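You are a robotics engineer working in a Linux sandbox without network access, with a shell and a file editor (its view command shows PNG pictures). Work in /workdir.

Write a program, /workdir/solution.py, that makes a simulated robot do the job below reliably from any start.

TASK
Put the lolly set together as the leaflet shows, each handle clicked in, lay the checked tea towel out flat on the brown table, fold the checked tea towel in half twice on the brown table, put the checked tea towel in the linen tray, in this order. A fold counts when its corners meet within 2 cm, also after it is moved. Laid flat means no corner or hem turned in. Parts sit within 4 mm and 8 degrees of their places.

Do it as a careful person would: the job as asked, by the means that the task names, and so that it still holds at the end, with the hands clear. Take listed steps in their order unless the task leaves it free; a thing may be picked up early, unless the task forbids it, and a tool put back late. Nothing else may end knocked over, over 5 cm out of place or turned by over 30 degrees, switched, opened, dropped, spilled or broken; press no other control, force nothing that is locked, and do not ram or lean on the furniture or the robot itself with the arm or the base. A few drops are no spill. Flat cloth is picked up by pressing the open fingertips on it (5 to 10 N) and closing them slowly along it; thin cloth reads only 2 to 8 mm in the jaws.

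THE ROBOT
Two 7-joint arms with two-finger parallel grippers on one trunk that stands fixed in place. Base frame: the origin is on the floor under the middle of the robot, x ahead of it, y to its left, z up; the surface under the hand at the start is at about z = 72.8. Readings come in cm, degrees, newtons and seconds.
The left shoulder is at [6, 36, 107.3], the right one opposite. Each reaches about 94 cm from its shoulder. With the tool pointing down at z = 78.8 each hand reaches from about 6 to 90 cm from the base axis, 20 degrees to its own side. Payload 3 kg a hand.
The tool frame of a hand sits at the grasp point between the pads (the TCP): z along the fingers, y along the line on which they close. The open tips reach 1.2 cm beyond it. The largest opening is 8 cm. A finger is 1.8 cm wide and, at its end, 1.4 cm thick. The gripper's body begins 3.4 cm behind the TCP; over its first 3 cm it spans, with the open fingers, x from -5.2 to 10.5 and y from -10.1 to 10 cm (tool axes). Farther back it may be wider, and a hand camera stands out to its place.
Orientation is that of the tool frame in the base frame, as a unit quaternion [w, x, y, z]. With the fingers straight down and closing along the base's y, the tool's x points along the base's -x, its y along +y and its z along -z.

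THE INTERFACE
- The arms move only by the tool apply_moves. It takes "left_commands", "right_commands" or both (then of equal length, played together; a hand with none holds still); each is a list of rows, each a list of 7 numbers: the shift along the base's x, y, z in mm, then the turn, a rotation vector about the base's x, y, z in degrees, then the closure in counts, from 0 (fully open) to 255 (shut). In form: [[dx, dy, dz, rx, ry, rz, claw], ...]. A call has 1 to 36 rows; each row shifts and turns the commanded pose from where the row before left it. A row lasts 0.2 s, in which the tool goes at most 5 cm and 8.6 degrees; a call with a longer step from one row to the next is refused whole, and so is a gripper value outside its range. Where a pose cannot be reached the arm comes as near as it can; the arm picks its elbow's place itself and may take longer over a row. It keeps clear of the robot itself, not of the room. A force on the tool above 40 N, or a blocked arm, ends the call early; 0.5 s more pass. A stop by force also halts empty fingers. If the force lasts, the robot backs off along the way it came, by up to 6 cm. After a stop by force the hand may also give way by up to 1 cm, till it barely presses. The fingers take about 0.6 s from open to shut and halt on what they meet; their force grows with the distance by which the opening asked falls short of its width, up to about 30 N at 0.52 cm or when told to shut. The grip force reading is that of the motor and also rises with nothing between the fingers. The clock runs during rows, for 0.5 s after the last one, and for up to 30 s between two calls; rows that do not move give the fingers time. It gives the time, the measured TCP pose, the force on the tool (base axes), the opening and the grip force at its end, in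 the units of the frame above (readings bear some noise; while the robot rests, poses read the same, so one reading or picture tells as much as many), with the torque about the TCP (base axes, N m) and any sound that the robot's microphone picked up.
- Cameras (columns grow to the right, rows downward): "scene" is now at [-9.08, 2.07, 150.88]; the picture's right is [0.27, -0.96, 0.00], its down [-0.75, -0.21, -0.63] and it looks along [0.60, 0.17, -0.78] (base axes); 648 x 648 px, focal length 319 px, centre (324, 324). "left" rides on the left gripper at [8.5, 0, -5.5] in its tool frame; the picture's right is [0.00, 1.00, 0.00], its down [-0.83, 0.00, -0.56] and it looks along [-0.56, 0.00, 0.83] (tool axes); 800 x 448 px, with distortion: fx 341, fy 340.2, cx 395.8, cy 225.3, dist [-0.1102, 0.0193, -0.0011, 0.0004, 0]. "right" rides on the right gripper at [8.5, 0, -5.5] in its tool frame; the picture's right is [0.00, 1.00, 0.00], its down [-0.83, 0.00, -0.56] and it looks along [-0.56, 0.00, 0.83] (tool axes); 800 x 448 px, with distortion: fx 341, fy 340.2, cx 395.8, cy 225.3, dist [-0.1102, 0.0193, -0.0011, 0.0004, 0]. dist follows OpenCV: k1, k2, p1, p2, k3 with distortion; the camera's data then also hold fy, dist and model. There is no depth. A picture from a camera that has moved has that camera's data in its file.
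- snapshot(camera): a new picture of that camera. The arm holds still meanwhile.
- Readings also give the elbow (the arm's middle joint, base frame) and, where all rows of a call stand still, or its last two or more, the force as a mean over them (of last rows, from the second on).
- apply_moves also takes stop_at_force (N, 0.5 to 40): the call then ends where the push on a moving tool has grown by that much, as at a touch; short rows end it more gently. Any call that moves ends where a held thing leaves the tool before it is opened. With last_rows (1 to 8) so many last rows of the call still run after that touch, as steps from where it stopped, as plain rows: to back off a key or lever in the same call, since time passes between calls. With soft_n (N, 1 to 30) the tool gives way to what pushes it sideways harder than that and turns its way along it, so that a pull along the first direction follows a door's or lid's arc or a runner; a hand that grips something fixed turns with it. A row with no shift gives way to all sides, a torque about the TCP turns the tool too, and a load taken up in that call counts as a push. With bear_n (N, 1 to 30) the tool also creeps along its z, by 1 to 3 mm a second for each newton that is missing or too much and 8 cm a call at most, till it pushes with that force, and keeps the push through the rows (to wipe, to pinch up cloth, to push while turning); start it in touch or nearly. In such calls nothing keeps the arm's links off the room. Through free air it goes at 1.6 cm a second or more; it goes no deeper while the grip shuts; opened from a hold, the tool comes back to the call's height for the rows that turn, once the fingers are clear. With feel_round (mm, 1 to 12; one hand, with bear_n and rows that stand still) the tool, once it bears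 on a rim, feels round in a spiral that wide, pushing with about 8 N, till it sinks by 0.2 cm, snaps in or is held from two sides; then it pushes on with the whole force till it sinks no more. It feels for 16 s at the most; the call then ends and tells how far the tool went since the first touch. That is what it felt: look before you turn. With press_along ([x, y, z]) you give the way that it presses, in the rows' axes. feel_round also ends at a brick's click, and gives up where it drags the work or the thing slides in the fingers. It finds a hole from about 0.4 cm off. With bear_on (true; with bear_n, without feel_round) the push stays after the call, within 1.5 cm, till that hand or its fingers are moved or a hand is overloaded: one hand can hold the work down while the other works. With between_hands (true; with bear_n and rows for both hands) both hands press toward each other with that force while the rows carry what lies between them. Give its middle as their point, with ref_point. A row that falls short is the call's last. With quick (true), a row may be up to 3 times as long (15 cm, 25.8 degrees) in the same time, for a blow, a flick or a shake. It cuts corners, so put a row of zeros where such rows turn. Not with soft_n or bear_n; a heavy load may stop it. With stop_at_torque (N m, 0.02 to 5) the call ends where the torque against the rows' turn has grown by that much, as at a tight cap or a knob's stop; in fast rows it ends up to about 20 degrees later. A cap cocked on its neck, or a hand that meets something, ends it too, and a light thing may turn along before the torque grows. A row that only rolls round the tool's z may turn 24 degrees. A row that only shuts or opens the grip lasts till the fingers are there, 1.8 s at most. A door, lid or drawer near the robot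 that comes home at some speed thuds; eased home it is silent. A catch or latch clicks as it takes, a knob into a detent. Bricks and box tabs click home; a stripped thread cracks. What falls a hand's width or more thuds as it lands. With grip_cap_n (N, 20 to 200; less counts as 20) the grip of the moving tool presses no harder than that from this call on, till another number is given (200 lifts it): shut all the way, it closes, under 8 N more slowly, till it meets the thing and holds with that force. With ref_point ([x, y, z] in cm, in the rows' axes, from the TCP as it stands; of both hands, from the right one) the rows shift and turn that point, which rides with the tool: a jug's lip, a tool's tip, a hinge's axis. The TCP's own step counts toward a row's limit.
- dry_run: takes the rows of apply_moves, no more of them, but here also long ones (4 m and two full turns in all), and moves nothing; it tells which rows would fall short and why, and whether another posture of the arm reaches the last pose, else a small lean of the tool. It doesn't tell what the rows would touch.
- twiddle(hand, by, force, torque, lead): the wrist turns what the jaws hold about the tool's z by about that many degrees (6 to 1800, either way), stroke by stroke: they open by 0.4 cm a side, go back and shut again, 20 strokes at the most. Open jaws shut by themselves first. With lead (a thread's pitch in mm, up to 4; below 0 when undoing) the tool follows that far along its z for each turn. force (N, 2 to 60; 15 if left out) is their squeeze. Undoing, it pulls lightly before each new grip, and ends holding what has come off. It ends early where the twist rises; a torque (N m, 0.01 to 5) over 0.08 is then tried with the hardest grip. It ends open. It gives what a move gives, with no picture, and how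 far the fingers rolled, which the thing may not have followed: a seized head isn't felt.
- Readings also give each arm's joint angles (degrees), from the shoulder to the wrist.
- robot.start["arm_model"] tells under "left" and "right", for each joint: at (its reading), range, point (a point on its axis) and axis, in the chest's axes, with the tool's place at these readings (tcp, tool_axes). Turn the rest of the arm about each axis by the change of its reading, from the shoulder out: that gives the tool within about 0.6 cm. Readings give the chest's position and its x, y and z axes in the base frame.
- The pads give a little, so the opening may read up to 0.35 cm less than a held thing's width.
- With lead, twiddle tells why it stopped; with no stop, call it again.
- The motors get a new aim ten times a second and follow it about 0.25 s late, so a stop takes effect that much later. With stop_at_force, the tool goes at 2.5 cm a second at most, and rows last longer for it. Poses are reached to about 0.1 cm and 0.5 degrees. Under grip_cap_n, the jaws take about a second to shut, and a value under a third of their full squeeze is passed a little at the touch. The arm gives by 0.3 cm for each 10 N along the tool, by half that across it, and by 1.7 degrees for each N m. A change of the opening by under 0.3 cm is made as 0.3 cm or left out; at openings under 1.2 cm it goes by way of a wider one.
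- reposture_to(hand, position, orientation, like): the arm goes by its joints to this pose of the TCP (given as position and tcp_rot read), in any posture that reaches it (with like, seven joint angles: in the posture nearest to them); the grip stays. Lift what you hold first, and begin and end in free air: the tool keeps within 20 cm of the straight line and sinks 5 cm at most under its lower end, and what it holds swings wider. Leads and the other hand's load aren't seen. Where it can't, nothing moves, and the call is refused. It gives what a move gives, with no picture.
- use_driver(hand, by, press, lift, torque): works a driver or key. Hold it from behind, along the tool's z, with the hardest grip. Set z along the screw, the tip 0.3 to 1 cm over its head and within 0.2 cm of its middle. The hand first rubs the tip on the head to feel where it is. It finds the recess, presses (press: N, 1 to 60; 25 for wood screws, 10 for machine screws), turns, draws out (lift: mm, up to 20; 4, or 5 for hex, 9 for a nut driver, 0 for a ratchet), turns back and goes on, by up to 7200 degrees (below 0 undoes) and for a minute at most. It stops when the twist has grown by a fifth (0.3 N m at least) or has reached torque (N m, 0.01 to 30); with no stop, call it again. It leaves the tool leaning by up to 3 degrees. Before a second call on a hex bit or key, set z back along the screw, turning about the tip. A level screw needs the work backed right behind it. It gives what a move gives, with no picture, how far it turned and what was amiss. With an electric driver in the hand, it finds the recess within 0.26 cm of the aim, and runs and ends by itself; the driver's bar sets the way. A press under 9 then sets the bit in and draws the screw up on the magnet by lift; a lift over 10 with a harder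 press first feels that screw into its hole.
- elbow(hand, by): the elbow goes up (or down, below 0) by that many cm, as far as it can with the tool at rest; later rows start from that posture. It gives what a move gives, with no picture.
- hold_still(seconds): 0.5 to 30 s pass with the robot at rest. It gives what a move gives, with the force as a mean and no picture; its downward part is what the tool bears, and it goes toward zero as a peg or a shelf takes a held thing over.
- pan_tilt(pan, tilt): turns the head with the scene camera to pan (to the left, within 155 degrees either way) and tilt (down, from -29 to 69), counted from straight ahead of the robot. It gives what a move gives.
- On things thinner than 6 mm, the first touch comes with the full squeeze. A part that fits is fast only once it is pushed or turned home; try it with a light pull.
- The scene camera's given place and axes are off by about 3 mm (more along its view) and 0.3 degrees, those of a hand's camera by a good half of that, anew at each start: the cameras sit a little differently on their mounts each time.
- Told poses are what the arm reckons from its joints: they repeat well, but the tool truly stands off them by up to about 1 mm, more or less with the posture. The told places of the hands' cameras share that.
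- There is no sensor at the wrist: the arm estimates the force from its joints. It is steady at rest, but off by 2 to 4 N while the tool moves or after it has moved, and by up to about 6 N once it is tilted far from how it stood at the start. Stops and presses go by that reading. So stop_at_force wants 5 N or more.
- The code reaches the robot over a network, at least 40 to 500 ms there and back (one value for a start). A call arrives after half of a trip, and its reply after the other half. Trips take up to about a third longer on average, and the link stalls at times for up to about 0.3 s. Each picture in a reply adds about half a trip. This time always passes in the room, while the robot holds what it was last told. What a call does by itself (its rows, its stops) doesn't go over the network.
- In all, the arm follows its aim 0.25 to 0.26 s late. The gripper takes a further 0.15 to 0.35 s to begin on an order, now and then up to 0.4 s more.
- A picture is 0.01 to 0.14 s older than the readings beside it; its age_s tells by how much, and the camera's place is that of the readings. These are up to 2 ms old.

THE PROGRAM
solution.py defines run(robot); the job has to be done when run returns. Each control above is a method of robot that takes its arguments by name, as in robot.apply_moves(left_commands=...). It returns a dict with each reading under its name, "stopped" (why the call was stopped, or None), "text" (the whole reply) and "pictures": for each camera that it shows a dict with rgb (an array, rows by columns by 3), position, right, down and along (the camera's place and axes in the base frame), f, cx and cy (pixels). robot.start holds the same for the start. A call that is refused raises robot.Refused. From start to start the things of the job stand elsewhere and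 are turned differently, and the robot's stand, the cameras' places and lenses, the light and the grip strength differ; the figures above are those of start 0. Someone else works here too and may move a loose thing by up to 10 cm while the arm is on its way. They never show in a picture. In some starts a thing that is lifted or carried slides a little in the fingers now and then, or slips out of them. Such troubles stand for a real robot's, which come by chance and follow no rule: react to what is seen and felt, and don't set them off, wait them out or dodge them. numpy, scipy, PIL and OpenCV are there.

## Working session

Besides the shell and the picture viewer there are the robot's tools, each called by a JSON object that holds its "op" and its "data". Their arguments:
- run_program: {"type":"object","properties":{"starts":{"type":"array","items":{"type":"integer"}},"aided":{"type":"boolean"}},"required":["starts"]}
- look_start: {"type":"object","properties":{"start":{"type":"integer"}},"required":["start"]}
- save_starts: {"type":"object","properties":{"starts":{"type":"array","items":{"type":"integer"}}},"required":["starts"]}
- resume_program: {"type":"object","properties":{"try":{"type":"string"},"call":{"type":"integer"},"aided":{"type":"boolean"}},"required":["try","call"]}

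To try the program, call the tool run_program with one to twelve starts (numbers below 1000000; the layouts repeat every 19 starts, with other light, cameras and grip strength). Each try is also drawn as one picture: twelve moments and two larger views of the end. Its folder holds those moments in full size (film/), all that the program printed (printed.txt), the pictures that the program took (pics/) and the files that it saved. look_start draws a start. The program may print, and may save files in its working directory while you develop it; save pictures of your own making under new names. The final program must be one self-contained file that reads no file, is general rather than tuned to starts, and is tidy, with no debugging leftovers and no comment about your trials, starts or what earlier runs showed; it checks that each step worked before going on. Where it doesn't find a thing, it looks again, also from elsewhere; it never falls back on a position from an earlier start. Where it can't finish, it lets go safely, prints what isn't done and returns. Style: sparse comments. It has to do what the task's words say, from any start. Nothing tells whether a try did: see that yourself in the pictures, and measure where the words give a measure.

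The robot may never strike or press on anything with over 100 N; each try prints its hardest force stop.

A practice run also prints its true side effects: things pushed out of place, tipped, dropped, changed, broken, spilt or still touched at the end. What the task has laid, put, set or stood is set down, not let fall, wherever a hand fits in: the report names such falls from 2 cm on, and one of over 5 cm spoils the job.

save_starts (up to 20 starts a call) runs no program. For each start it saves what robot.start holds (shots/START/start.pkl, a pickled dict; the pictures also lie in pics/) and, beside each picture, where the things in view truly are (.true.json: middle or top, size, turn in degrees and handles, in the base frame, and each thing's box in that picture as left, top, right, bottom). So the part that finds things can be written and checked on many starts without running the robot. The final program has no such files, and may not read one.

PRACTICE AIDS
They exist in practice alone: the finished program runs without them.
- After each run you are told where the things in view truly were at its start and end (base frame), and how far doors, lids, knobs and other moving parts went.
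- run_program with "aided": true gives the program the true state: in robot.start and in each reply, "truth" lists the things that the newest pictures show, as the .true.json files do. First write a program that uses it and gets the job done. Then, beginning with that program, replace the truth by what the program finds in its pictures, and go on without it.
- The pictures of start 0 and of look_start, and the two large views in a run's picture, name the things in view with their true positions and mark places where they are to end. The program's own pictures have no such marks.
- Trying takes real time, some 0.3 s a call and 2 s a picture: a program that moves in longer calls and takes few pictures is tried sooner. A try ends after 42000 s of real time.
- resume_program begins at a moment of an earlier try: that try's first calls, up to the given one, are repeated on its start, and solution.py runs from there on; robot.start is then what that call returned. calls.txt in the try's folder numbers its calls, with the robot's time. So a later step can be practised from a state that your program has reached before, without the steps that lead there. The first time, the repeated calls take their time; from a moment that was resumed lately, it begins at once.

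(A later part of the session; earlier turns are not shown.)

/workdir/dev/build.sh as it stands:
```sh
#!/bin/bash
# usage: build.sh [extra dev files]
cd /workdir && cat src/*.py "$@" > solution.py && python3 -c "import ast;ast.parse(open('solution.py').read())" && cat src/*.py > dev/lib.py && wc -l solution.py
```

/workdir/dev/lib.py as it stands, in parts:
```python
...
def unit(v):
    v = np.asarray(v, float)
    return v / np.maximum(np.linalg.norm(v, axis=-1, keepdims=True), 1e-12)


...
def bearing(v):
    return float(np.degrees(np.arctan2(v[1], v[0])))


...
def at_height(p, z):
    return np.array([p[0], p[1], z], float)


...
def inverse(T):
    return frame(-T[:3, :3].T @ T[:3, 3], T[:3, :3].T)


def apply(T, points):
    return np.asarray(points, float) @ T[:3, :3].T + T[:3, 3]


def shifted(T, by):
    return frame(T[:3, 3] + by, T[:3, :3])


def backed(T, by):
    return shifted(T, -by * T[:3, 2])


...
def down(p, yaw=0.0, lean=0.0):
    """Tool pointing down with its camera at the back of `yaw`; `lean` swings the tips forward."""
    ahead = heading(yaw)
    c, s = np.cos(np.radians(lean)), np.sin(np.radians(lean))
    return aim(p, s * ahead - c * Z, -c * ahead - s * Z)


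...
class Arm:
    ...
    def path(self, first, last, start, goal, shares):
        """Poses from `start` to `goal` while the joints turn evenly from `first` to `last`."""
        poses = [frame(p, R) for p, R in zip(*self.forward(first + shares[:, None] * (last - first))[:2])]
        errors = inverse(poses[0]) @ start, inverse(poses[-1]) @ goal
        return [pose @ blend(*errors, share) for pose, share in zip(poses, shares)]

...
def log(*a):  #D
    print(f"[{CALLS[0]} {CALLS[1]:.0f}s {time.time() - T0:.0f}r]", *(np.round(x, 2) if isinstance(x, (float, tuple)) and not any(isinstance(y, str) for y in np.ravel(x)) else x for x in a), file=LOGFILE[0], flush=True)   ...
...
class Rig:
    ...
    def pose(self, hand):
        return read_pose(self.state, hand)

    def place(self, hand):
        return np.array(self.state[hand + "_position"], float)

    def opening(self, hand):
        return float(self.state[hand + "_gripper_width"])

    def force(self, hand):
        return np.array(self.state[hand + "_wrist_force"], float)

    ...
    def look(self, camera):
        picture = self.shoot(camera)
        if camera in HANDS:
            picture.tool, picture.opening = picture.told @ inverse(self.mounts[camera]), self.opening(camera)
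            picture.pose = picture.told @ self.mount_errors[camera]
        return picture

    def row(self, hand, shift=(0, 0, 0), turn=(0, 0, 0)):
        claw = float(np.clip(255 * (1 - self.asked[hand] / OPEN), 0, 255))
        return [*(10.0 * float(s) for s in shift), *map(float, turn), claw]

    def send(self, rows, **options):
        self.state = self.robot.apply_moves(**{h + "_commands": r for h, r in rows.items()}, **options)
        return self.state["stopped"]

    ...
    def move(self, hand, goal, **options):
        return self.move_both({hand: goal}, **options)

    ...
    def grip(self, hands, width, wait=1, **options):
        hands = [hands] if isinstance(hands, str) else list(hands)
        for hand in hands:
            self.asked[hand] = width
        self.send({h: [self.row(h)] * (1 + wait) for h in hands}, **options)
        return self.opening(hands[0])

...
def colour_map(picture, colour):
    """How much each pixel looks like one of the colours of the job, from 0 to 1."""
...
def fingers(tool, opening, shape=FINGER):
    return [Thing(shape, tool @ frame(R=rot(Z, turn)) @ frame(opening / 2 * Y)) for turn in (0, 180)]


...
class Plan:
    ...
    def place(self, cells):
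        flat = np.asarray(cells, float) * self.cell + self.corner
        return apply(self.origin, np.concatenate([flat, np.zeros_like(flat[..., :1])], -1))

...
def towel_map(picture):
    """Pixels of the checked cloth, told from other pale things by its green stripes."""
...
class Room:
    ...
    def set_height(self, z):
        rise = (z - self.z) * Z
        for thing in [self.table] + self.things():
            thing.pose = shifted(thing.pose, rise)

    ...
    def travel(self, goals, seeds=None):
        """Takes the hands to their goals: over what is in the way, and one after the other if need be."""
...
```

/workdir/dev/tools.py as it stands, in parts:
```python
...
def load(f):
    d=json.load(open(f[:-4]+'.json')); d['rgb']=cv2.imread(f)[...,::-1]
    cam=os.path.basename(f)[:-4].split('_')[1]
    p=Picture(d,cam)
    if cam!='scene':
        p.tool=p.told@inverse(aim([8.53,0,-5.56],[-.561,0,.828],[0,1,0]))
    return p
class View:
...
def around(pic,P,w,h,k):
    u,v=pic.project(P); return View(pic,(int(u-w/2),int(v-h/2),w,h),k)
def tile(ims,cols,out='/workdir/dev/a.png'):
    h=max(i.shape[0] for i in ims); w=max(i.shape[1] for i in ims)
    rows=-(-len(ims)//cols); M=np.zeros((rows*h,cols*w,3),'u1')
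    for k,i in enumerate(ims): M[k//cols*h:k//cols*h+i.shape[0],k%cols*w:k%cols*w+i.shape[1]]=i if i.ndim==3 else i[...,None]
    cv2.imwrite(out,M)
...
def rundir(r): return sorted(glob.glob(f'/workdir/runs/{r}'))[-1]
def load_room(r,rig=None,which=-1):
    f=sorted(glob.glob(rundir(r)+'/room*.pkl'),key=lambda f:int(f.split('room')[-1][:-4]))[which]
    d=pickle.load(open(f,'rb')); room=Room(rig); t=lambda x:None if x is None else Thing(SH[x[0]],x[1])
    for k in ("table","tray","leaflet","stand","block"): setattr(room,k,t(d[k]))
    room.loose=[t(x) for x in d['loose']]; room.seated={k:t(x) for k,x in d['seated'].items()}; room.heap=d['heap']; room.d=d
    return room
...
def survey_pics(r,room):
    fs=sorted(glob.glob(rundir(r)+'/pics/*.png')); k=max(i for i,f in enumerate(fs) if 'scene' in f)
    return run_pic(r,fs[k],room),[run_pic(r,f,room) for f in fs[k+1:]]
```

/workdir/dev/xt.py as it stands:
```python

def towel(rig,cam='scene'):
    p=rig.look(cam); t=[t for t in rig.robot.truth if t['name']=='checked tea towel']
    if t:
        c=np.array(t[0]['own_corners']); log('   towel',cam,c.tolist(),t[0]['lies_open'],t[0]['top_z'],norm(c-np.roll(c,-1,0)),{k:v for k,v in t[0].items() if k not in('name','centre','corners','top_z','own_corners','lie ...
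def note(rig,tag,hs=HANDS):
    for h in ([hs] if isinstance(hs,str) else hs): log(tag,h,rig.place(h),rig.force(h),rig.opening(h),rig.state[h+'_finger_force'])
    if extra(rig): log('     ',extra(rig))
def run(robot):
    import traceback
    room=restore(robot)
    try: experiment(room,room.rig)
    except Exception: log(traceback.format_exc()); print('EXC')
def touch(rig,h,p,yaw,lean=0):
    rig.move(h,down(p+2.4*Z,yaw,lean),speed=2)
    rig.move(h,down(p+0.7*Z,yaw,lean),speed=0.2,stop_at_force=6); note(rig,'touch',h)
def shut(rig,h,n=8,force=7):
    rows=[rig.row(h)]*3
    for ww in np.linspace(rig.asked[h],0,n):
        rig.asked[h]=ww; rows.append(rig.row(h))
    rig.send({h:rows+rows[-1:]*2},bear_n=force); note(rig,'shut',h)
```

View /workdir/dev/a.png

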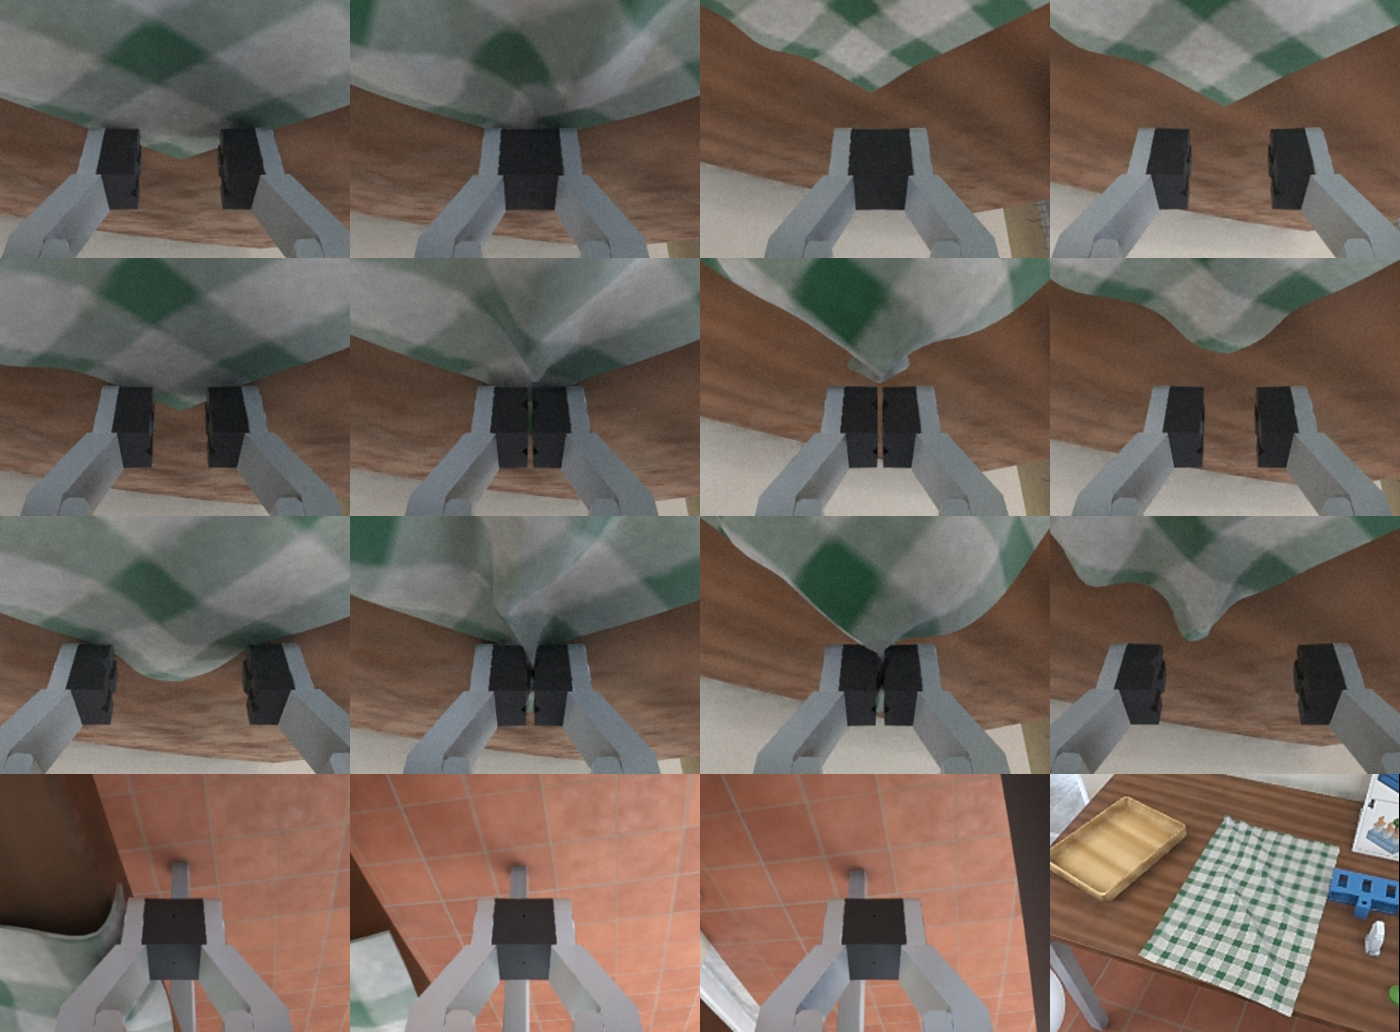

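```bash
cd /workdir && tail -1 runs/020_start5/calls.txt; cat >> dev/xt.py <<'EOF'
def truth(rig,cam):
    p=rig.look(cam); t=[t for t in rig.robot.truth if t['name']=='checked tea towel']
    return (np.array(t[0]['own_corners']),t[0]['lies_open']) if t else (None,0)
def shut2(rig,hs,drift,n=8,force=7,w1=0):
    rows={h:[rig.row(h)]*3 for h in hs}
    for h in hs:
        w=rig.asked[h]
        for ww in np.linspace(w,w1,n+1)[1:]:
            rig.asked[h]=ww; rows[h].append(rig.row(h,drift*(w-w1)/2/n))
        rows[h]+=[rig.row(h)]*2
    return rig.send(rows,bear_n=force,press_along=[0,0,-1])
EOF
cat > dev/x4.py <<'EOF'
def experiment(room,rig):
    room.set_height(72.6); z=room.z
    c,_=truth(rig,'scene')
    h='left'
    for s,e,w,lean in [(2,1,3,0),(2,-.3,3.5,0),(1.2,-.3,2.5,0),(1.2,1,3,25),(1.2,-.3,3.5,25),(2,.5,4,25),(1.2,.5,2.5,0),(1.2,-.3,2.0,25)]:
        A=at_height(c[3],z); u=unit(at_height(c[0]-c[3],0)); v=np.cross(u,Z)
        p=A+(e+w/2)*u+s*v; yaw=bearing(v)
        rig.asked[h]=w
        room.travel({h:down(p+5*Z,yaw,lean)})
        rig.move(h,down(p+2.2*Z,yaw,lean),speed=2)
        rig.move(h,down(p+0.7*Z,yaw,lean),speed=0.2,stop_at_force=6); zt=rig.place(h)[2]-z
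        st=shut2(rig,[h],u); o1=rig.opening(h); d=rig.place(h)-p; q=at_height(rig.place(h),z)
        rig.move(h,down(q+7*Z+3*u,yaw,lean),speed=1.5); o2=rig.opening(h)
        c1,_=truth(rig,h); rel=c1[3]-rig.place(h)
        rig.move(h,down(q+1.7*Z-w/2*u,yaw,lean),speed=1)
        rig.grip(h,5)
        rig.move(h,down(q+5*Z-w/2*u,yaw,lean),speed=1.5)
        c2,op=truth(rig,h)
        B=np.array([u,v,Z])
        log(s,e,w,lean,'zt',round(zt,2),'drift',B@d,o1,o2,'corner in hand',B@rel,'after',B@(c2[3]-c[3]),B@(c2[0]-c[0]),op,st); c=c2
EOF
dev/build.sh /tmp/ctx.py dev/xt.py dev/x4.py
```

```text
108 184.0 s snapshot
1540 solution.py
```

{"op": "resume_program", "data": {"try": "runs/020_start5", "call": 108, "aided": true}}

```text
start 5: the program ran to its end; ended at 311 s after 90 calls; force stops 7, the hardest at 64 N; side effects: none; picture: runs/021_start5/film.png
truly, at the start (base frame, cm): lolly stand middle [60.4, -19.5, 74.7], turned 81.0 degrees; filling funnel middle [35.9, -26.0, 75.3], turned -92.0 degrees; lolly mould middle [47.7, -21.2, 76.2], turned -92.0 degrees; lolly mould middle [43.5, -29.9, 76.2], turned -131.0 degrees; lolly mould middle [38.1, -48.9, 76.2], turned -92.0 degrees; lolly handle middle [42.8, -33.3, 74.2], turned -168.0 degrees; lolly handle middle [67.0, -39.0, 74.2], turned 25.0 degrees; lolly handle middle [59.2, -55.9, 74.2], turned 117.0 degrees; checked tea towel middle [52.1, 3.1, 74.8], its own corners [[42.5, 1.3, 72.7], [48.6, -10.2, 73.3], [64.3, 8.8, 72.7], [51.7, 16.6, 72.9]], 25% lying open; brown table top [66.9, -2.7, 72.6], turned -101.0 degrees; tray top [69.3, 44.1, 73.2], turned -117.0 degrees; drying block middle [56.3, -39.9, 74.1], turned -101.0 degrees; linen tray middle [69.3, 44.1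, 74.4], turned -117.0 degrees; lolly set leaflet middle [83.8, -39.8, 85.9], turned -99.0 degrees
truly, at the end (base frame, cm): lolly stand middle [60.4, -19.5, 74.7], turned 81.0 degrees; filling funnel middle [35.9, -26.0, 75.3], turned -92.0 degrees; lolly mould middle [47.7, -21.2, 76.2], turned -92.0 degrees; lolly mould middle [42.4, -30.3, 76.2], turned -130.0 degrees; lolly mould middle [38.1, -48.9, 76.2], turned -92.0 degrees; lolly handle middle [42.5, -33.5, 74.2], turned -163.0 degrees; lolly handle middle [67.0, -39.0, 74.2], turned 25.0 degrees; lolly handle middle [59.2, -55.9, 74.2], turned 117.0 degrees; checked tea towel middle [56.6, 9.2, 72.7], its own corners [[85.6, 21.0, 72.8], [77.7, -13.2, 73.2], [28.3, -2.2, 71.1], [35.5, 31.6, 72.1]], 100% lying open; brown table top [66.9, -2.7, 72.6], turned -101.0 degrees; linen tray middle [69.3, 44.1, 74.4], turned -117.0 degrees
```

```bash
cd /workdir && cat runs/021_start5/log.txt | cut -c1-200; cd dev; cat > hm.py <<'EOF'
# hm.py run first cols [last]: montage of hand / scene pictures
from tools import *
fs=sorted(glob.glob(rundir(sys.argv[1]+'*')+'/pics/*.png'))[int(sys.argv[2]):int(sys.argv[4]) if len(sys.argv)>4 else None]
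ims=[]
for f in fs:
    p=load(f); ims.append((View(p,(150,80,500,368),.7) if p.camera!='scene' else around(p,[55,10,73],233,172,1.5)).im); cv2.putText(ims[-1],os.path.basename(f)[:-4],(4,14),0,.45,(0,255,255))
tile(ims,int(sys.argv[3]))
EOF
python3 hm.py 021 2 4
```

```text
[13 202s 154r] 2 1 3 0 zt 1.47 drift [ 0.04 -0.02  1.45] 2.04 0.0 corner in hand [-6.08 -1.77 -6.89] after [-0.56  0.23  0.  ] [0. 0. 0.] 0.96 stopped in row 5 (left hand): the force on the tool passe
[24 217s 187r] 2 -0.3 3.5 0 zt 1.43 drift [ 1.63 -0.02  1.43] 0.22 0.18 corner in hand [-0.07 -1.29 -1.39] after [1.04 0.99 0.  ] [-0.14 -0.17  0.  ] 0.96 stopped in row 12 (left hand): the force on t
[35 233s 226r] 1.2 -0.3 2.5 0 zt 1.46 drift [ 1.21 -0.01  1.42] 0.18 0.18 corner in hand [-0.01 -1.01 -1.27] after [ 0.06 -0.73  0.1 ] [0. 0. 0.] 0.96 None
[46 249s 251r] 1.2 1 3 25 zt 1.7 drift [ 0.1  -0.03  1.71] 1.96 0.0 corner in hand [-6.6  -2.31 -6.86] after [-1.   -1.32 -0.1 ] [0. 0. 0.] 0.97 stopped in row 5 (left hand): the force on the tool pas
[56 263s 289r] 1.2 -0.3 3.5 25 zt 1.69 drift [ 1.43 -0.11  1.67] 0.18 0.18 corner in hand [-0.05 -0.11 -1.3 ] after [0.02 0.51 0.  ] [-1.2  -1.97 -0.5 ] 0.99 stopped in row 12 (left hand): the force o
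[67 277s 313r] 2 0.5 4 25 zt 1.68 drift [ 0.34 -0.16  1.76] 2.15 0.0 corner in hand [-6.47 -2.87 -6.8 ] after [-2.17 -1.22 -0.4 ] [-0.14 -0.18 -0.1 ] 1.0 stopped in row 6 (left hand): the force on the
[79 294s 336r] 1.2 0.5 2.5 0 zt 1.46 drift [ 0.61 -0.02  1.43] 0.78 0.0 corner in hand [-5.39 -1.54 -7.27] after [-0.06 -0.29  0.  ] [-0.22 -0.06  0.  ] 1.0 stopped in row 8 (left hand): the force on 
[90 310s 362r] 1.2 -0.3 2.0 25 zt 1.67 drift [ 0.52 -0.07  1.69] 0.15 0.0 corner in hand [-4.46 -1.06 -7.41] after [-0.17  0.14 -0.2 ] [-0.02 -0.1   0.  ] 1.0 stopped in row 9 (left hand): the force o
```

View /workdir/dev/a.png

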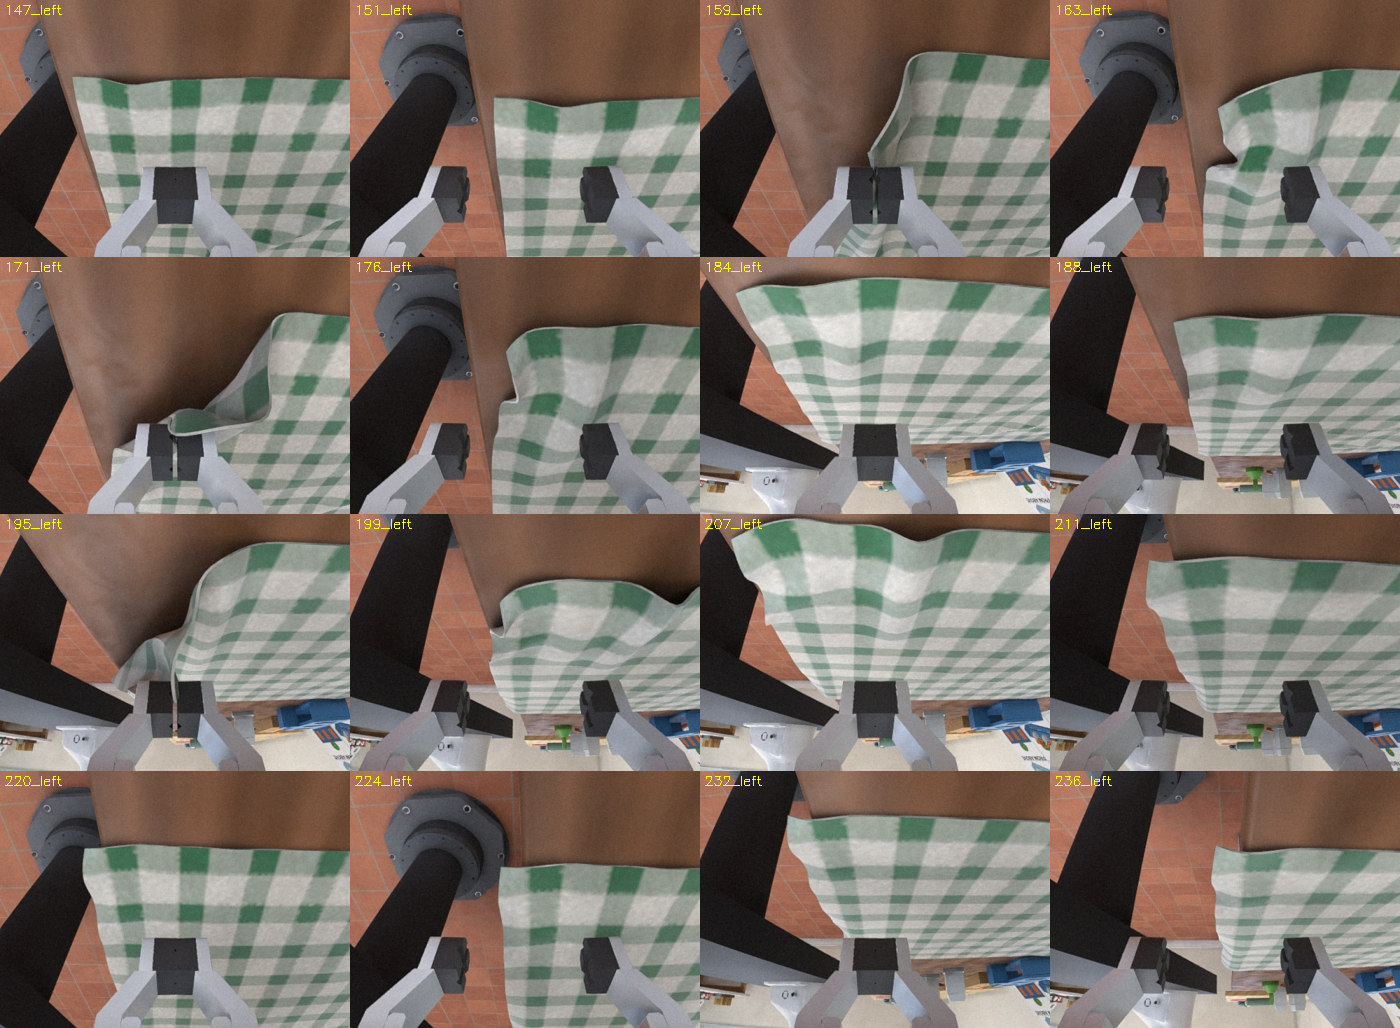

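```bash
cd /workdir && cat runs/021_start5/log.txt | sed 's/.*stopped/stopped/' | cut -c1-330 | head -3; sed -n 109,125p runs/021_start5/calls.txt | tr '\n' ';'
```

```text
stopped in row 5 (left hand): the force on the tool passed its limit at 51 N (the readings are from after the stop); the commanded pose is now the measured one
stopped in row 12 (left hand): the force on the tool passed its limit at 58 N (the readings are from after the stop); the commanded pose is now the measured one
[35 233s 226r] 1.2 -0.3 2.5 0 zt 1.46 drift [ 1.21 -0.01  1.42] 0.18 0.18 corner in hand [-0.01 -1.01 -1.27] after [ 0.06 -0.73  0.1 ] [0. 0. 0.] 0.96 None
109 185.1 s hold_still;110 185.2 s snapshot;111 188.8 s apply_moves;112 189.8 s apply_moves;113 191.0 s apply_moves;114 192.8 s apply_moves;115 194.4 s apply_moves;116 196.2 s apply_moves;117 196.3 s snapshot;118 198.5 s apply_moves;119 200.1 s apply_moves;120 201.5 s apply_moves;121 201.6 s snapshot;122 203.2 s apply_moves;123 204.1 s apply_moves;124 205.3 s apply_moves;125 207.2 s apply_moves;
```

```bash
cd /workdir && cat >> dev/xt.py <<'EOF'
def shut3(rig,hs,drift,n=8,w1=0,**kw):
    rows={h:[rig.row(h)]*3 for h in hs}
    for h in hs:
        w=rig.asked[h]
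        for ww in np.linspace(w,w1,n+1)[1:]:
            rig.asked[h]=ww; rows[h].append(rig.row(h,drift*(w-w1)/2/n))
        rows[h]+=[rig.row(h)]*2
    return rig.send(rows,**kw)
EOF
cat > dev/x4.py <<'EOF'
def experiment(room,rig):
    room.set_height(72.6); z=room.z
    c,_=truth(rig,'scene')
    h='left'; P=dict(press_along=[0,0,-1])
    for s,e,w,lean,dr,kw in [(1.5,1,3,0,0,dict(bear_n=6)),(1.5,-.3,3,0,0,dict(bear_n=6)),(1.5,1,3,25,0,dict(bear_n=6,**P)),(1.5,-.3,3,25,0,dict(bear_n=6,**P)),
                       (1.5,-.3,3,0,1,{}),(1.5,1,3,0,0,{}),(1.5,-.3,3,25,1,{}),(1.5,-1,4,25,1,{}),(1.5,-.3,3,25,0,{}),(1.5,-.3,3,0,1,dict(bear_n=6))]:
        A=at_height(c[3],z); u=unit(at_height(c[0]-c[3],0)); v=np.cross(u,Z)
        p=A+(e+w/2)*u+s*v; yaw=bearing(v)
        rig.asked[h]=w
        room.travel({h:down(p+5*Z,yaw,lean)})
        rig.move(h,down(p+2.2*Z,yaw,lean),speed=2)
        rig.move(h,down(p+0.7*Z,yaw,lean),speed=0.2,stop_at_force=6); zt=rig.place(h)[2]-z
        if not kw: rig.move(h,shifted(rig.pose(h),-0.17*Z))
        f0=rig.force(h)[2]
        st=shut3(rig,[h],u*dr,**kw); o1=rig.opening(h); d=rig.place(h)-p; q=at_height(rig.place(h),z); f1=rig.force(h)[2]
        rig.move(h,down(q+7*Z+3*u,yaw,lean),speed=1.5); o2=rig.opening(h)
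        c1,_=truth(rig,h); rel=c1[3]-rig.place(h); back=(w/2*dr-.5)*u
        rig.move(h,down(q+1.7*Z-back,yaw,lean),speed=1)
        rig.grip(h,5)
        rig.move(h,down(q+5*Z-back,yaw,lean),speed=1.5)
        c2,op=truth(rig,h)
        B=np.array([u,v,Z])
        log(s,e,w,lean,dr,len(kw),'zt',round(zt,2),B@d,f0,f1,o1,o2,'in hand',B@rel,'after',B@(c2[3]-c[3]),B@(c2[0]-c[0]),op,st and st[11:18]+st[68:76]); c=c2
EOF
dev/build.sh /tmp/ctx.py dev/xt.py dev/x4.py
```

```text
1551 solution.py
```

{"op": "resume_program", "data": {"try": "runs/020_start5", "call": 108, "aided": true}}

```text
start 5: the program ran to its end; ended at 364 s after 119 calls; force stops 3, the hardest at 56 N; side effects: none; picture: runs/022_start5/film.png
truly, at the start (base frame, cm): lolly stand middle [60.4, -19.5, 74.7], turned 81.0 degrees; filling funnel middle [35.9, -26.0, 75.3], turned -92.0 degrees; lolly mould middle [47.7, -21.2, 76.2], turned -92.0 degrees; lolly mould middle [43.5, -29.9, 76.2], turned -131.0 degrees; lolly mould middle [38.1, -48.9, 76.2], turned -92.0 degrees; lolly handle middle [42.8, -33.3, 74.2], turned -168.0 degrees; lolly handle middle [67.0, -39.0, 74.2], turned 25.0 degrees; lolly handle middle [59.2, -55.9, 74.2], turned 117.0 degrees; checked tea towel middle [52.1, 3.1, 74.8], its own corners [[42.5, 1.3, 72.7], [48.6, -10.2, 73.3], [64.3, 8.8, 72.7], [51.7, 16.6, 72.9]], 25% lying open; brown table top [66.9, -2.7, 72.6], turned -101.0 degrees; tray top [69.3, 44.1, 73.2], turned -117.0 degrees; drying block middle [56.3, -39.9, 74.1], turned -101.0 degrees; linen tray middle [69.3, 44.1, 74.4], turned -117.0 degrees; lolly set leaflet middle [83.8, -39.8, 85.9], turned -99.0 degrees
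truly, at the end (base frame, cm): lolly stand middle [60.4, -19.5, 74.7], turned 81.0 degrees; filling funnel middle [35.9, -26.0, 75.3], turned -92.0 degrees; lolly mould middle [47.7, -21.2, 76.2], turned -92.0 degrees; lolly mould middle [42.4, -30.3, 76.2], turned -130.0 degrees; lolly mould middle [38.1, -48.9, 76.2], turned -92.0 degrees; lolly handle middle [42.5, -33.5, 74.2], turned -163.0 degrees; lolly handle middle [67.0, -39.0, 74.2], turned 25.0 degrees; lolly handle middle [59.2, -55.9, 74.2], turned 117.0 degrees; checked tea towel middle [56.9, 10.1, 72.8], its own corners [[85.2, 21.2, 73.0], [77.2, -12.8, 73.2], [28.5, 1.0, 70.8], [38.7, 30.6, 73.2]], 95% lying open; brown table top [66.9, -2.7, 72.6], turned -101.0 degrees; linen tray middle [69.3, 44.1, 74.4], turned -117.0 degrees
```

```bash
cd /workdir && cat runs/022_start5/log.txt | cut -c1-200; cd dev; python3 hm.py 022 2 4
```

```text
[13 204s 30r] 1.5 1 3 0 0 1 zt 1.45 [0.02 0.02 1.41] 0.7 10.0 0.0 0.0 in hand [-6.46 -1.21 -6.82] after [-0.95  0.32  0.  ] [0. 0. 0.] 0.96 None
[24 219s 55r] 1.5 -0.3 3 0 0 1 zt 1.45 [0.03 0.03 1.58] -0.9 -0.7 1.0 0.0 in hand [-3.96 -1.23 -6.68] after [0.16 0.27 0.  ] [-0.12 -0.08  0.  ] 0.96 row 8 ( at 56 N
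[36 241s 100r] 1.5 1 3 25 0 2 zt 1.67 [-0.03 -0.07  1.74] 2.1 -0.8 1.92 0.15 in hand [-0.71 -2.76 -3.92] after [ 3.18 -2.32  0.  ] [-2.89 -2.96 -0.5 ] 0.94 row 6 ( at 50 N
[47 258s 129r] 1.5 -0.3 3 25 0 2 zt 1.73 [-0.01 -0.04  1.65] 1.2 5.3 0.0 0.0 in hand [-5.69 -1.48 -6.63] after [-0.06 -0.29  0.  ] [0. 0. 0.] 0.95 None
[59 276s 159r] 1.5 -0.3 3 0 1 0 zt 1.58 [1.5  0.08 1.53] 6.3 6.2 0.0 0.0 in hand [-5.95 -1.34 -6.68] after [-0.27  0.16  0.  ] [0. 0. 0.] 0.95 None
[71 295s 193r] 1.5 1 3 0 0 0 zt 1.59 [0.07 0.05 1.53] 5.4 5.1 0.0 0.0 in hand [-6.51 -1.09 -6.74] after [-2.2   0.24  0.  ] [0. 0. 0.] 0.96 None
[84 314s 231r] 1.5 -0.3 3 25 1 0 zt 1.72 [ 1.52 -0.05  1.72] 7.1 1.7 0.18 0.18 in hand [-0.11 -0.55 -1.56] after [1.55 1.12 0.  ] [0.12 0.08 0.1 ] 0.94 row 13 t at 54 
[96 330s 267r] 1.5 -1 4 25 1 0 zt 1.69 [ 2.11 -0.06  1.65] 7.2 5.8 0.33 0.33 in hand [-0.1  -1.14 -1.52] after [-0.36 -0.34  0.4 ] [0.45 0.23 0.  ] 0.94 None
[108 348s 304r] 1.5 -0.3 3 25 0 0 zt 1.66 [0.06 0.01 1.64] 1.4 9.4 0.26 0.26 in hand [-0.08 -1.23 -1.43] after [-0.25 -0.26  0.1 ] [ 0.1  -0.02  0.  ] 0.95 None
[119 364s 337r] 1.5 -0.3 3 0 1 1 zt 1.42 [1.49 0.06 1.41] 0.0 0.9 0.26 0.26 in hand [-0.06 -1.5  -0.95] after [-0.35 -0.24  0.  ] [0.23 0.16 0.  ] 0.95 None
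```

View /workdir/dev/a.png

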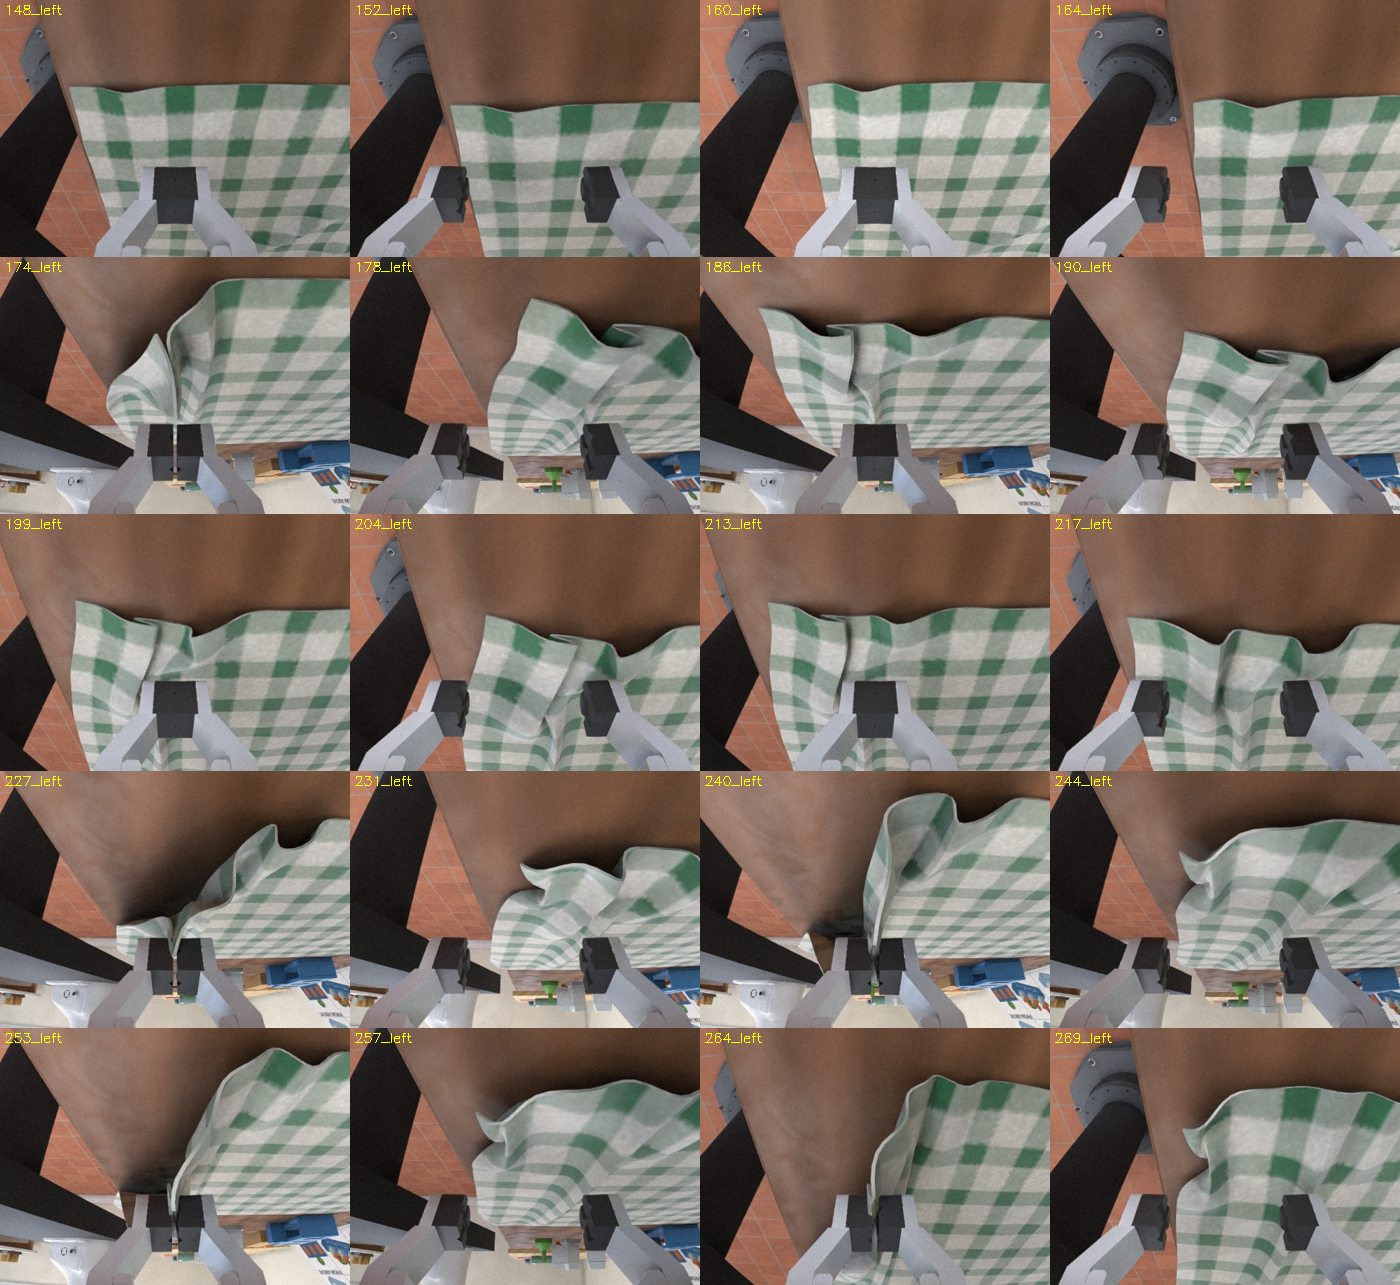

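```bash
cd /workdir/dev && cat >> tools.py <<'EOF'
class Top:
    def __init__(s,room,k=2.0,loose=False):
        s.k=k; s.im=np.full((int(115*k),int(170*k),3),255,'u1')
        for t,c in [(room.table,(190,210,230)),(room.tray,(60,170,220)),(room.leaflet,(150,150,150)),(room.stand,(220,120,30)),(room.block,(40,110,170))]+[(t,(0,0,255)) for t in room.loose if loose]:
            if t: cv2.fillConvexPoly(s.im,cv2.convexHull(s.px(apply(t.pose,t.shape.corners))),c)
        for y in (36,-36): cv2.circle(s.im,tuple(map(int,s.px([[6,y]])[0])),int(80*k),(0,160,0),1)
    def px(s,P): P=np.asarray(P,float); return np.round(np.stack([(90-P[:,1])*s.k,(125-P[:,0])*s.k],1)).astype('i4')
    def poly(s,P,c,closed=True): cv2.polylines(s.im,[s.px(P)],closed,c,1)
    def text(s,t): cv2.putText(s.im,str(t),(3,15),0,.5,(0,0,0)); return s.im
EOF
python3 -c "
from tools import *
ims=[]
for st in range(19):
    room=load_room(f'01[45]_start{st}'); T=Top(room); T.poly([[15,85],[15,35],[18,35],[18,85]],(0,0,255))
    for p in T.px(room.heap): T.im[p[1],p[0]]=(0,120,0)
    ims.append(T.text(f'{st} x{room.table.pose[0,3]:.0f}'))
tile(ims,5)"
```

```text
(no output)
```

View /workdir/dev/a.png

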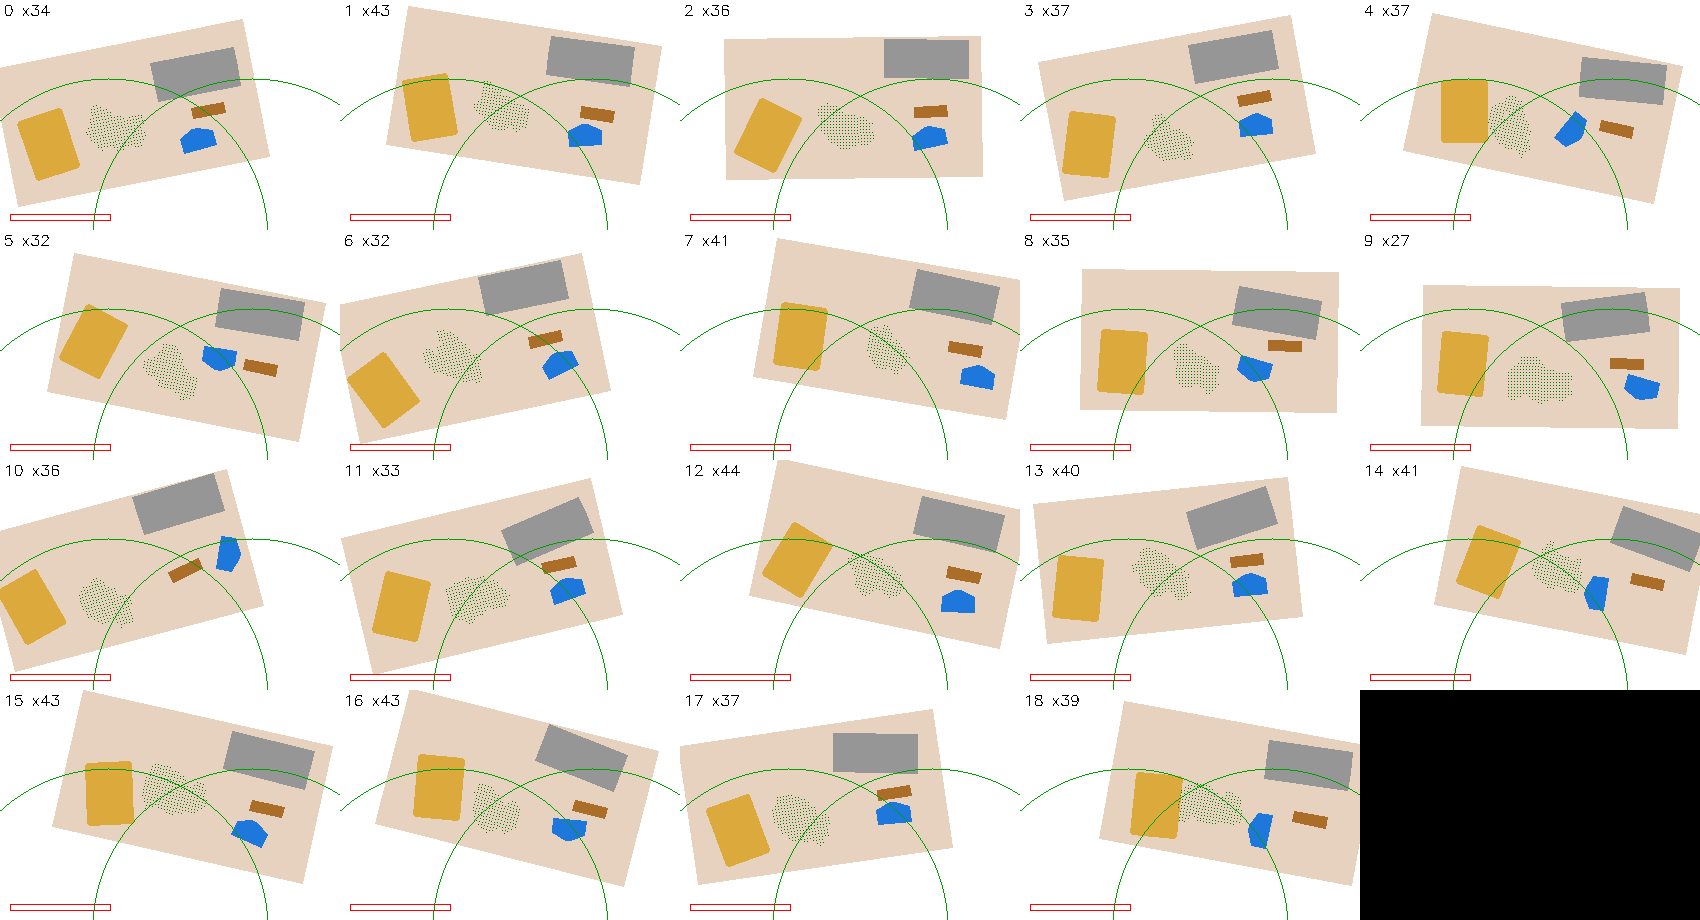

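```bash
cd /workdir && cat > dev/x4.py <<'EOF'
def experiment(room,rig):
    room.set_height(72.6); z=room.z
    c,_=truth(rig,'scene')
    h='left'; P=dict(press_along=[0,0,-1])
    for k,d,lean in [(3,2,0),(3,1.5,0),(3,2,25),(3,1,0),(3,2.7,0),(3,1.2,25),(0,2,20),(0,1.2,30),(3,1.5,-20),(3,0.6,0)]:
        A=at_height(c[k],z); u=unit(at_height(c[0]-c[3],0)); v=np.cross(u,Z)
        inw=unit(u+v) if k==3 else unit(v-u)
        w=min(2*d+2.6,8); yaw=bearing(inw if k==3 else -inw)
        T=down(A+d*inw,yaw,lean); T=backed(T,1.2); T=shifted(T,(z-min(f.lowest for f in fingers(T,w)))*Z)
        rig.asked[h]=w
        room.travel({h:shifted(T,4*Z)})
        rig.move(h,shifted(T,.7*Z),speed=2)
        rig.move(h,shifted(T,-.6*Z),speed=0.15,stop_at_force=6); zt=rig.place(h)[2]-T[2,3]
        st=shut3(rig,[h],u*0,n=10,bear_n=4,**P); o1=rig.opening(h); dd=rig.place(h)-T[:3,3]; f1=rig.force(h)[2]
        rig.move(h,shifted(T,6*Z+3*inw),speed=1.5); o2=rig.opening(h)
        c1,_=truth(rig,h); rel=apply(inverse(rig.pose(h)),c1[k])
        rig.move(h,shifted(T,.4*Z-.3*inw),speed=1)
        rig.grip(h,7,wait=5)
        rig.move(h,shifted(T,4*Z),speed=1.5)
        c2,op=truth(rig,h)
        B=np.array([u,v,Z])
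        log(k,d,lean,'zt',round(zt,2),dd,f1,o1,o2,'in hand',rel,'after',B@(c2[k]-c[k]),op,st and st[11:18]+st[68:76]); c=c2
EOF
dev/build.sh /tmp/ctx.py dev/xt.py dev/x4.py
```

```text
1550 solution.py
```

{"op": "resume_program", "data": {"try": "runs/020_start5", "call": 108, "aided": true}}

```text
start 5: the program ran to its end; ended at 231 s after 26 calls; force stops 1, the hardest at 58 N; side effects: none; picture: runs/023_start5/film.png
truly, at the start (base frame, cm): lolly stand middle [60.4, -19.5, 74.7], turned 81.0 degrees; filling funnel middle [35.9, -26.0, 75.3], turned -92.0 degrees; lolly mould middle [47.7, -21.2, 76.2], turned -92.0 degrees; lolly mould middle [43.5, -29.9, 76.2], turned -131.0 degrees; lolly mould middle [38.1, -48.9, 76.2], turned -92.0 degrees; lolly handle middle [42.8, -33.3, 74.2], turned -168.0 degrees; lolly handle middle [67.0, -39.0, 74.2], turned 25.0 degrees; lolly handle middle [59.2, -55.9, 74.2], turned 117.0 degrees; checked tea towel middle [52.1, 3.1, 74.8], its own corners [[42.5, 1.3, 72.7], [48.6, -10.2, 73.3], [64.3, 8.8, 72.7], [51.7, 16.6, 72.9]], 25% lying open; brown table top [66.9, -2.7, 72.6], turned -101.0 degrees; tray top [69.3, 44.1, 73.2], turned -117.0 degrees; drying block middle [56.3, -39.9, 74.1], turned -101.0 degrees; linen tray middle [69.3, 44.1, 74.4], turned -117.0 degrees; lolly set leaflet middle [83.8, -39.8, 85.9], turned -99.0 degrees
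truly, at the end (base frame, cm): lolly stand middle [60.4, -19.5, 74.7], turned 81.0 degrees; filling funnel middle [35.9, -26.0, 75.3], turned -92.0 degrees; lolly mould middle [47.7, -21.2, 76.2], turned -92.0 degrees; lolly mould middle [42.4, -30.3, 76.2], turned -130.0 degrees; lolly mould middle [38.1, -48.9, 76.2], turned -92.0 degrees; lolly handle middle [42.5, -33.5, 74.2], turned -163.0 degrees; lolly handle middle [67.0, -39.0, 74.2], turned 25.0 degrees; lolly handle middle [59.2, -55.9, 74.2], turned 117.0 degrees; checked tea towel middle [58.0, 8.2, 72.8], its own corners [[86.9, 18.1, 73.5], [78.1, -14.4, 73.2], [28.5, -1.2, 71.9], [39.6, 31.9, 74.3]], 96% lying open; brown table top [66.9, -2.7, 72.6], turned -101.0 degrees; tray top [69.3, 44.1, 73.2], turned -117.0 degrees; linen tray middle [69.3, 44.1, 74.4], turned -117.0 degrees
EXC
```

```bash
cd /workdir && cat runs/023_start5/log.txt | cut -c1-200; cd dev; python3 hm.py 023 2 4
```

```text
[13 207s 44r] 3 2 0 zt 0.22 [ 0.03 -0.02  0.2 ] 3.7 0.15 0.15 in hand [-1.81  0.84 -1.1 ] after [ 0.53 -1.25  1.3 ] 0.96 None
[24 227s 86r] 3 1.5 0 zt 0.23 [-0.01  0.05  0.2 ] 2.5 0.18 0.18 in hand [ 0.44  0.05 -1.63] after [ 0.43 -1.55  0.3 ] 0.96 None
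[26 231s 89r] clock: 231.3
left_position: [37.55, 36.26, 74.36]
left_tcp_rot: [0.049, 0.533, 0.841, -0.079]
left_wrist_force: [2.0, -2.1, 3.4]
left_wrist_torque: [0.19, 0.17, 0.05]
left_gripper_width: 6.62
left_finger_force: 0.2
left_joint angles: [-34.5, 23.2, 32.7, 163.8, 31.0, -3.3, -99.6]
left_elbow: [24.09, 43.0, 133.6]
right_position: [41.94, -50.07, 120.57]
right_tcp_rot: [0.175, 0.003, 0.985, 0.001]
right_wrist_force: [0.1, -0.7, 0.0]
right_wrist_torque: [-0.02, 0.04, 0.14]
right_gripper_width: 0.0
right_finger_force: 34.6
right_joint angles: [-23.3, -43.0, -1.1, 143.2, 8.4, 61.6, -26.7]
right_elbow: [-8.31, -30.0, 136.01]
chest position: [0.0, -0.01, 107.3]
chest axes: [[1.0, 0.0, 0.0001], [0.0, 1.0, 0.0], [-0.0001, 0.0, 1.0]]
head pan, tilt: [8.1, 51.9]
stops so far: 1, the hardest at 58 N
stopped (left hand): the force on the tool passed its limit at 58 N (the readings are from after the stop); the commanded pose is now the measured one
[26 231s 89r] Traceback (most recent call last):
  File "solution.py", line 1500, in run
    try: experiment(room,room.rig)
         ~~~~~~~~~~^^^^^^^^^^^^^^^
  File "solution.py", line 1539, in experiment
    room.travel({h:shifted(T,4*Z)})
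    ~~~~~~~~~~~^^^^^^^^^^^^^^^^^^^^
  File "solution.py", line 1038, in travel
    self.check(rig.swing(highs, joints), highs)
    ~~~~~~~~~~^^^^^^^^^^^^^^^^^^^^^^^^^^^^^^^^^
  File "solution.py", line 1050, in check
    raise Failure("a hand did not get to its goal")
<run_path>.Failure: a hand did not get to its goal
```

View /workdir/dev/a.png

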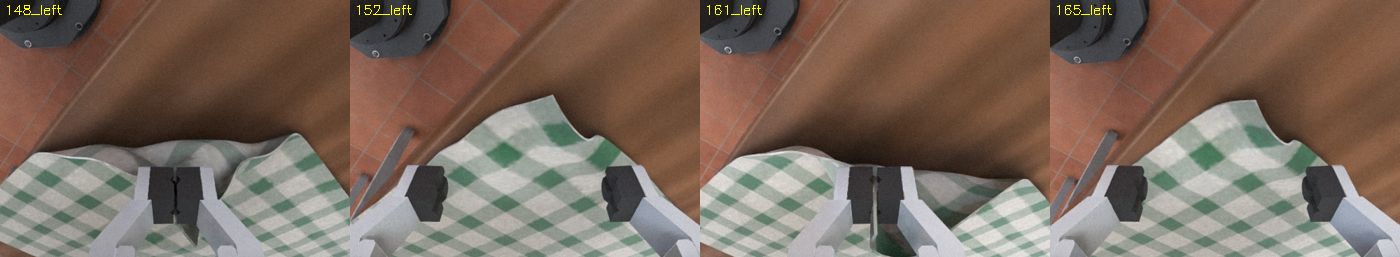

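```bash
cd /workdir/dev && python3 -c "
from tools import *
fs=['../runs/023_start5/pics/152_left.png','../runs/022_start5/pics/244_left.png','../runs/021_start5/pics/188_left.png','../runs/011_start5/pics/061_left.png']
for st in (0,1,2,4,6,7,8,9,10,11,16):
    fs.append([f for f in sorted(glob.glob(f'../runs/014_start{st}/pics/*left.png'))][-1])
ims=[]
for f in fs:
    p=load(f); v=View(p); m=towel_map(p)>.5; c=(np.maximum(colour_map(p,'cloth'),colour_map(p,'check'))>.5)
    v.im[c&~m]=v.im[c&~m]*.6+np.array([100,0,0])
    cv2.drawContours(v.im,cv2.findContours(m.astype('u1'),cv2.RETR_LIST,1)[0],-1,(0,0,255),1); ims.append(cv2.resize(v.im,None,fx=.62,fy=.62,interpolation=cv2.INTER_AREA))
tile(ims,3)"
```

```text
(no output)
```

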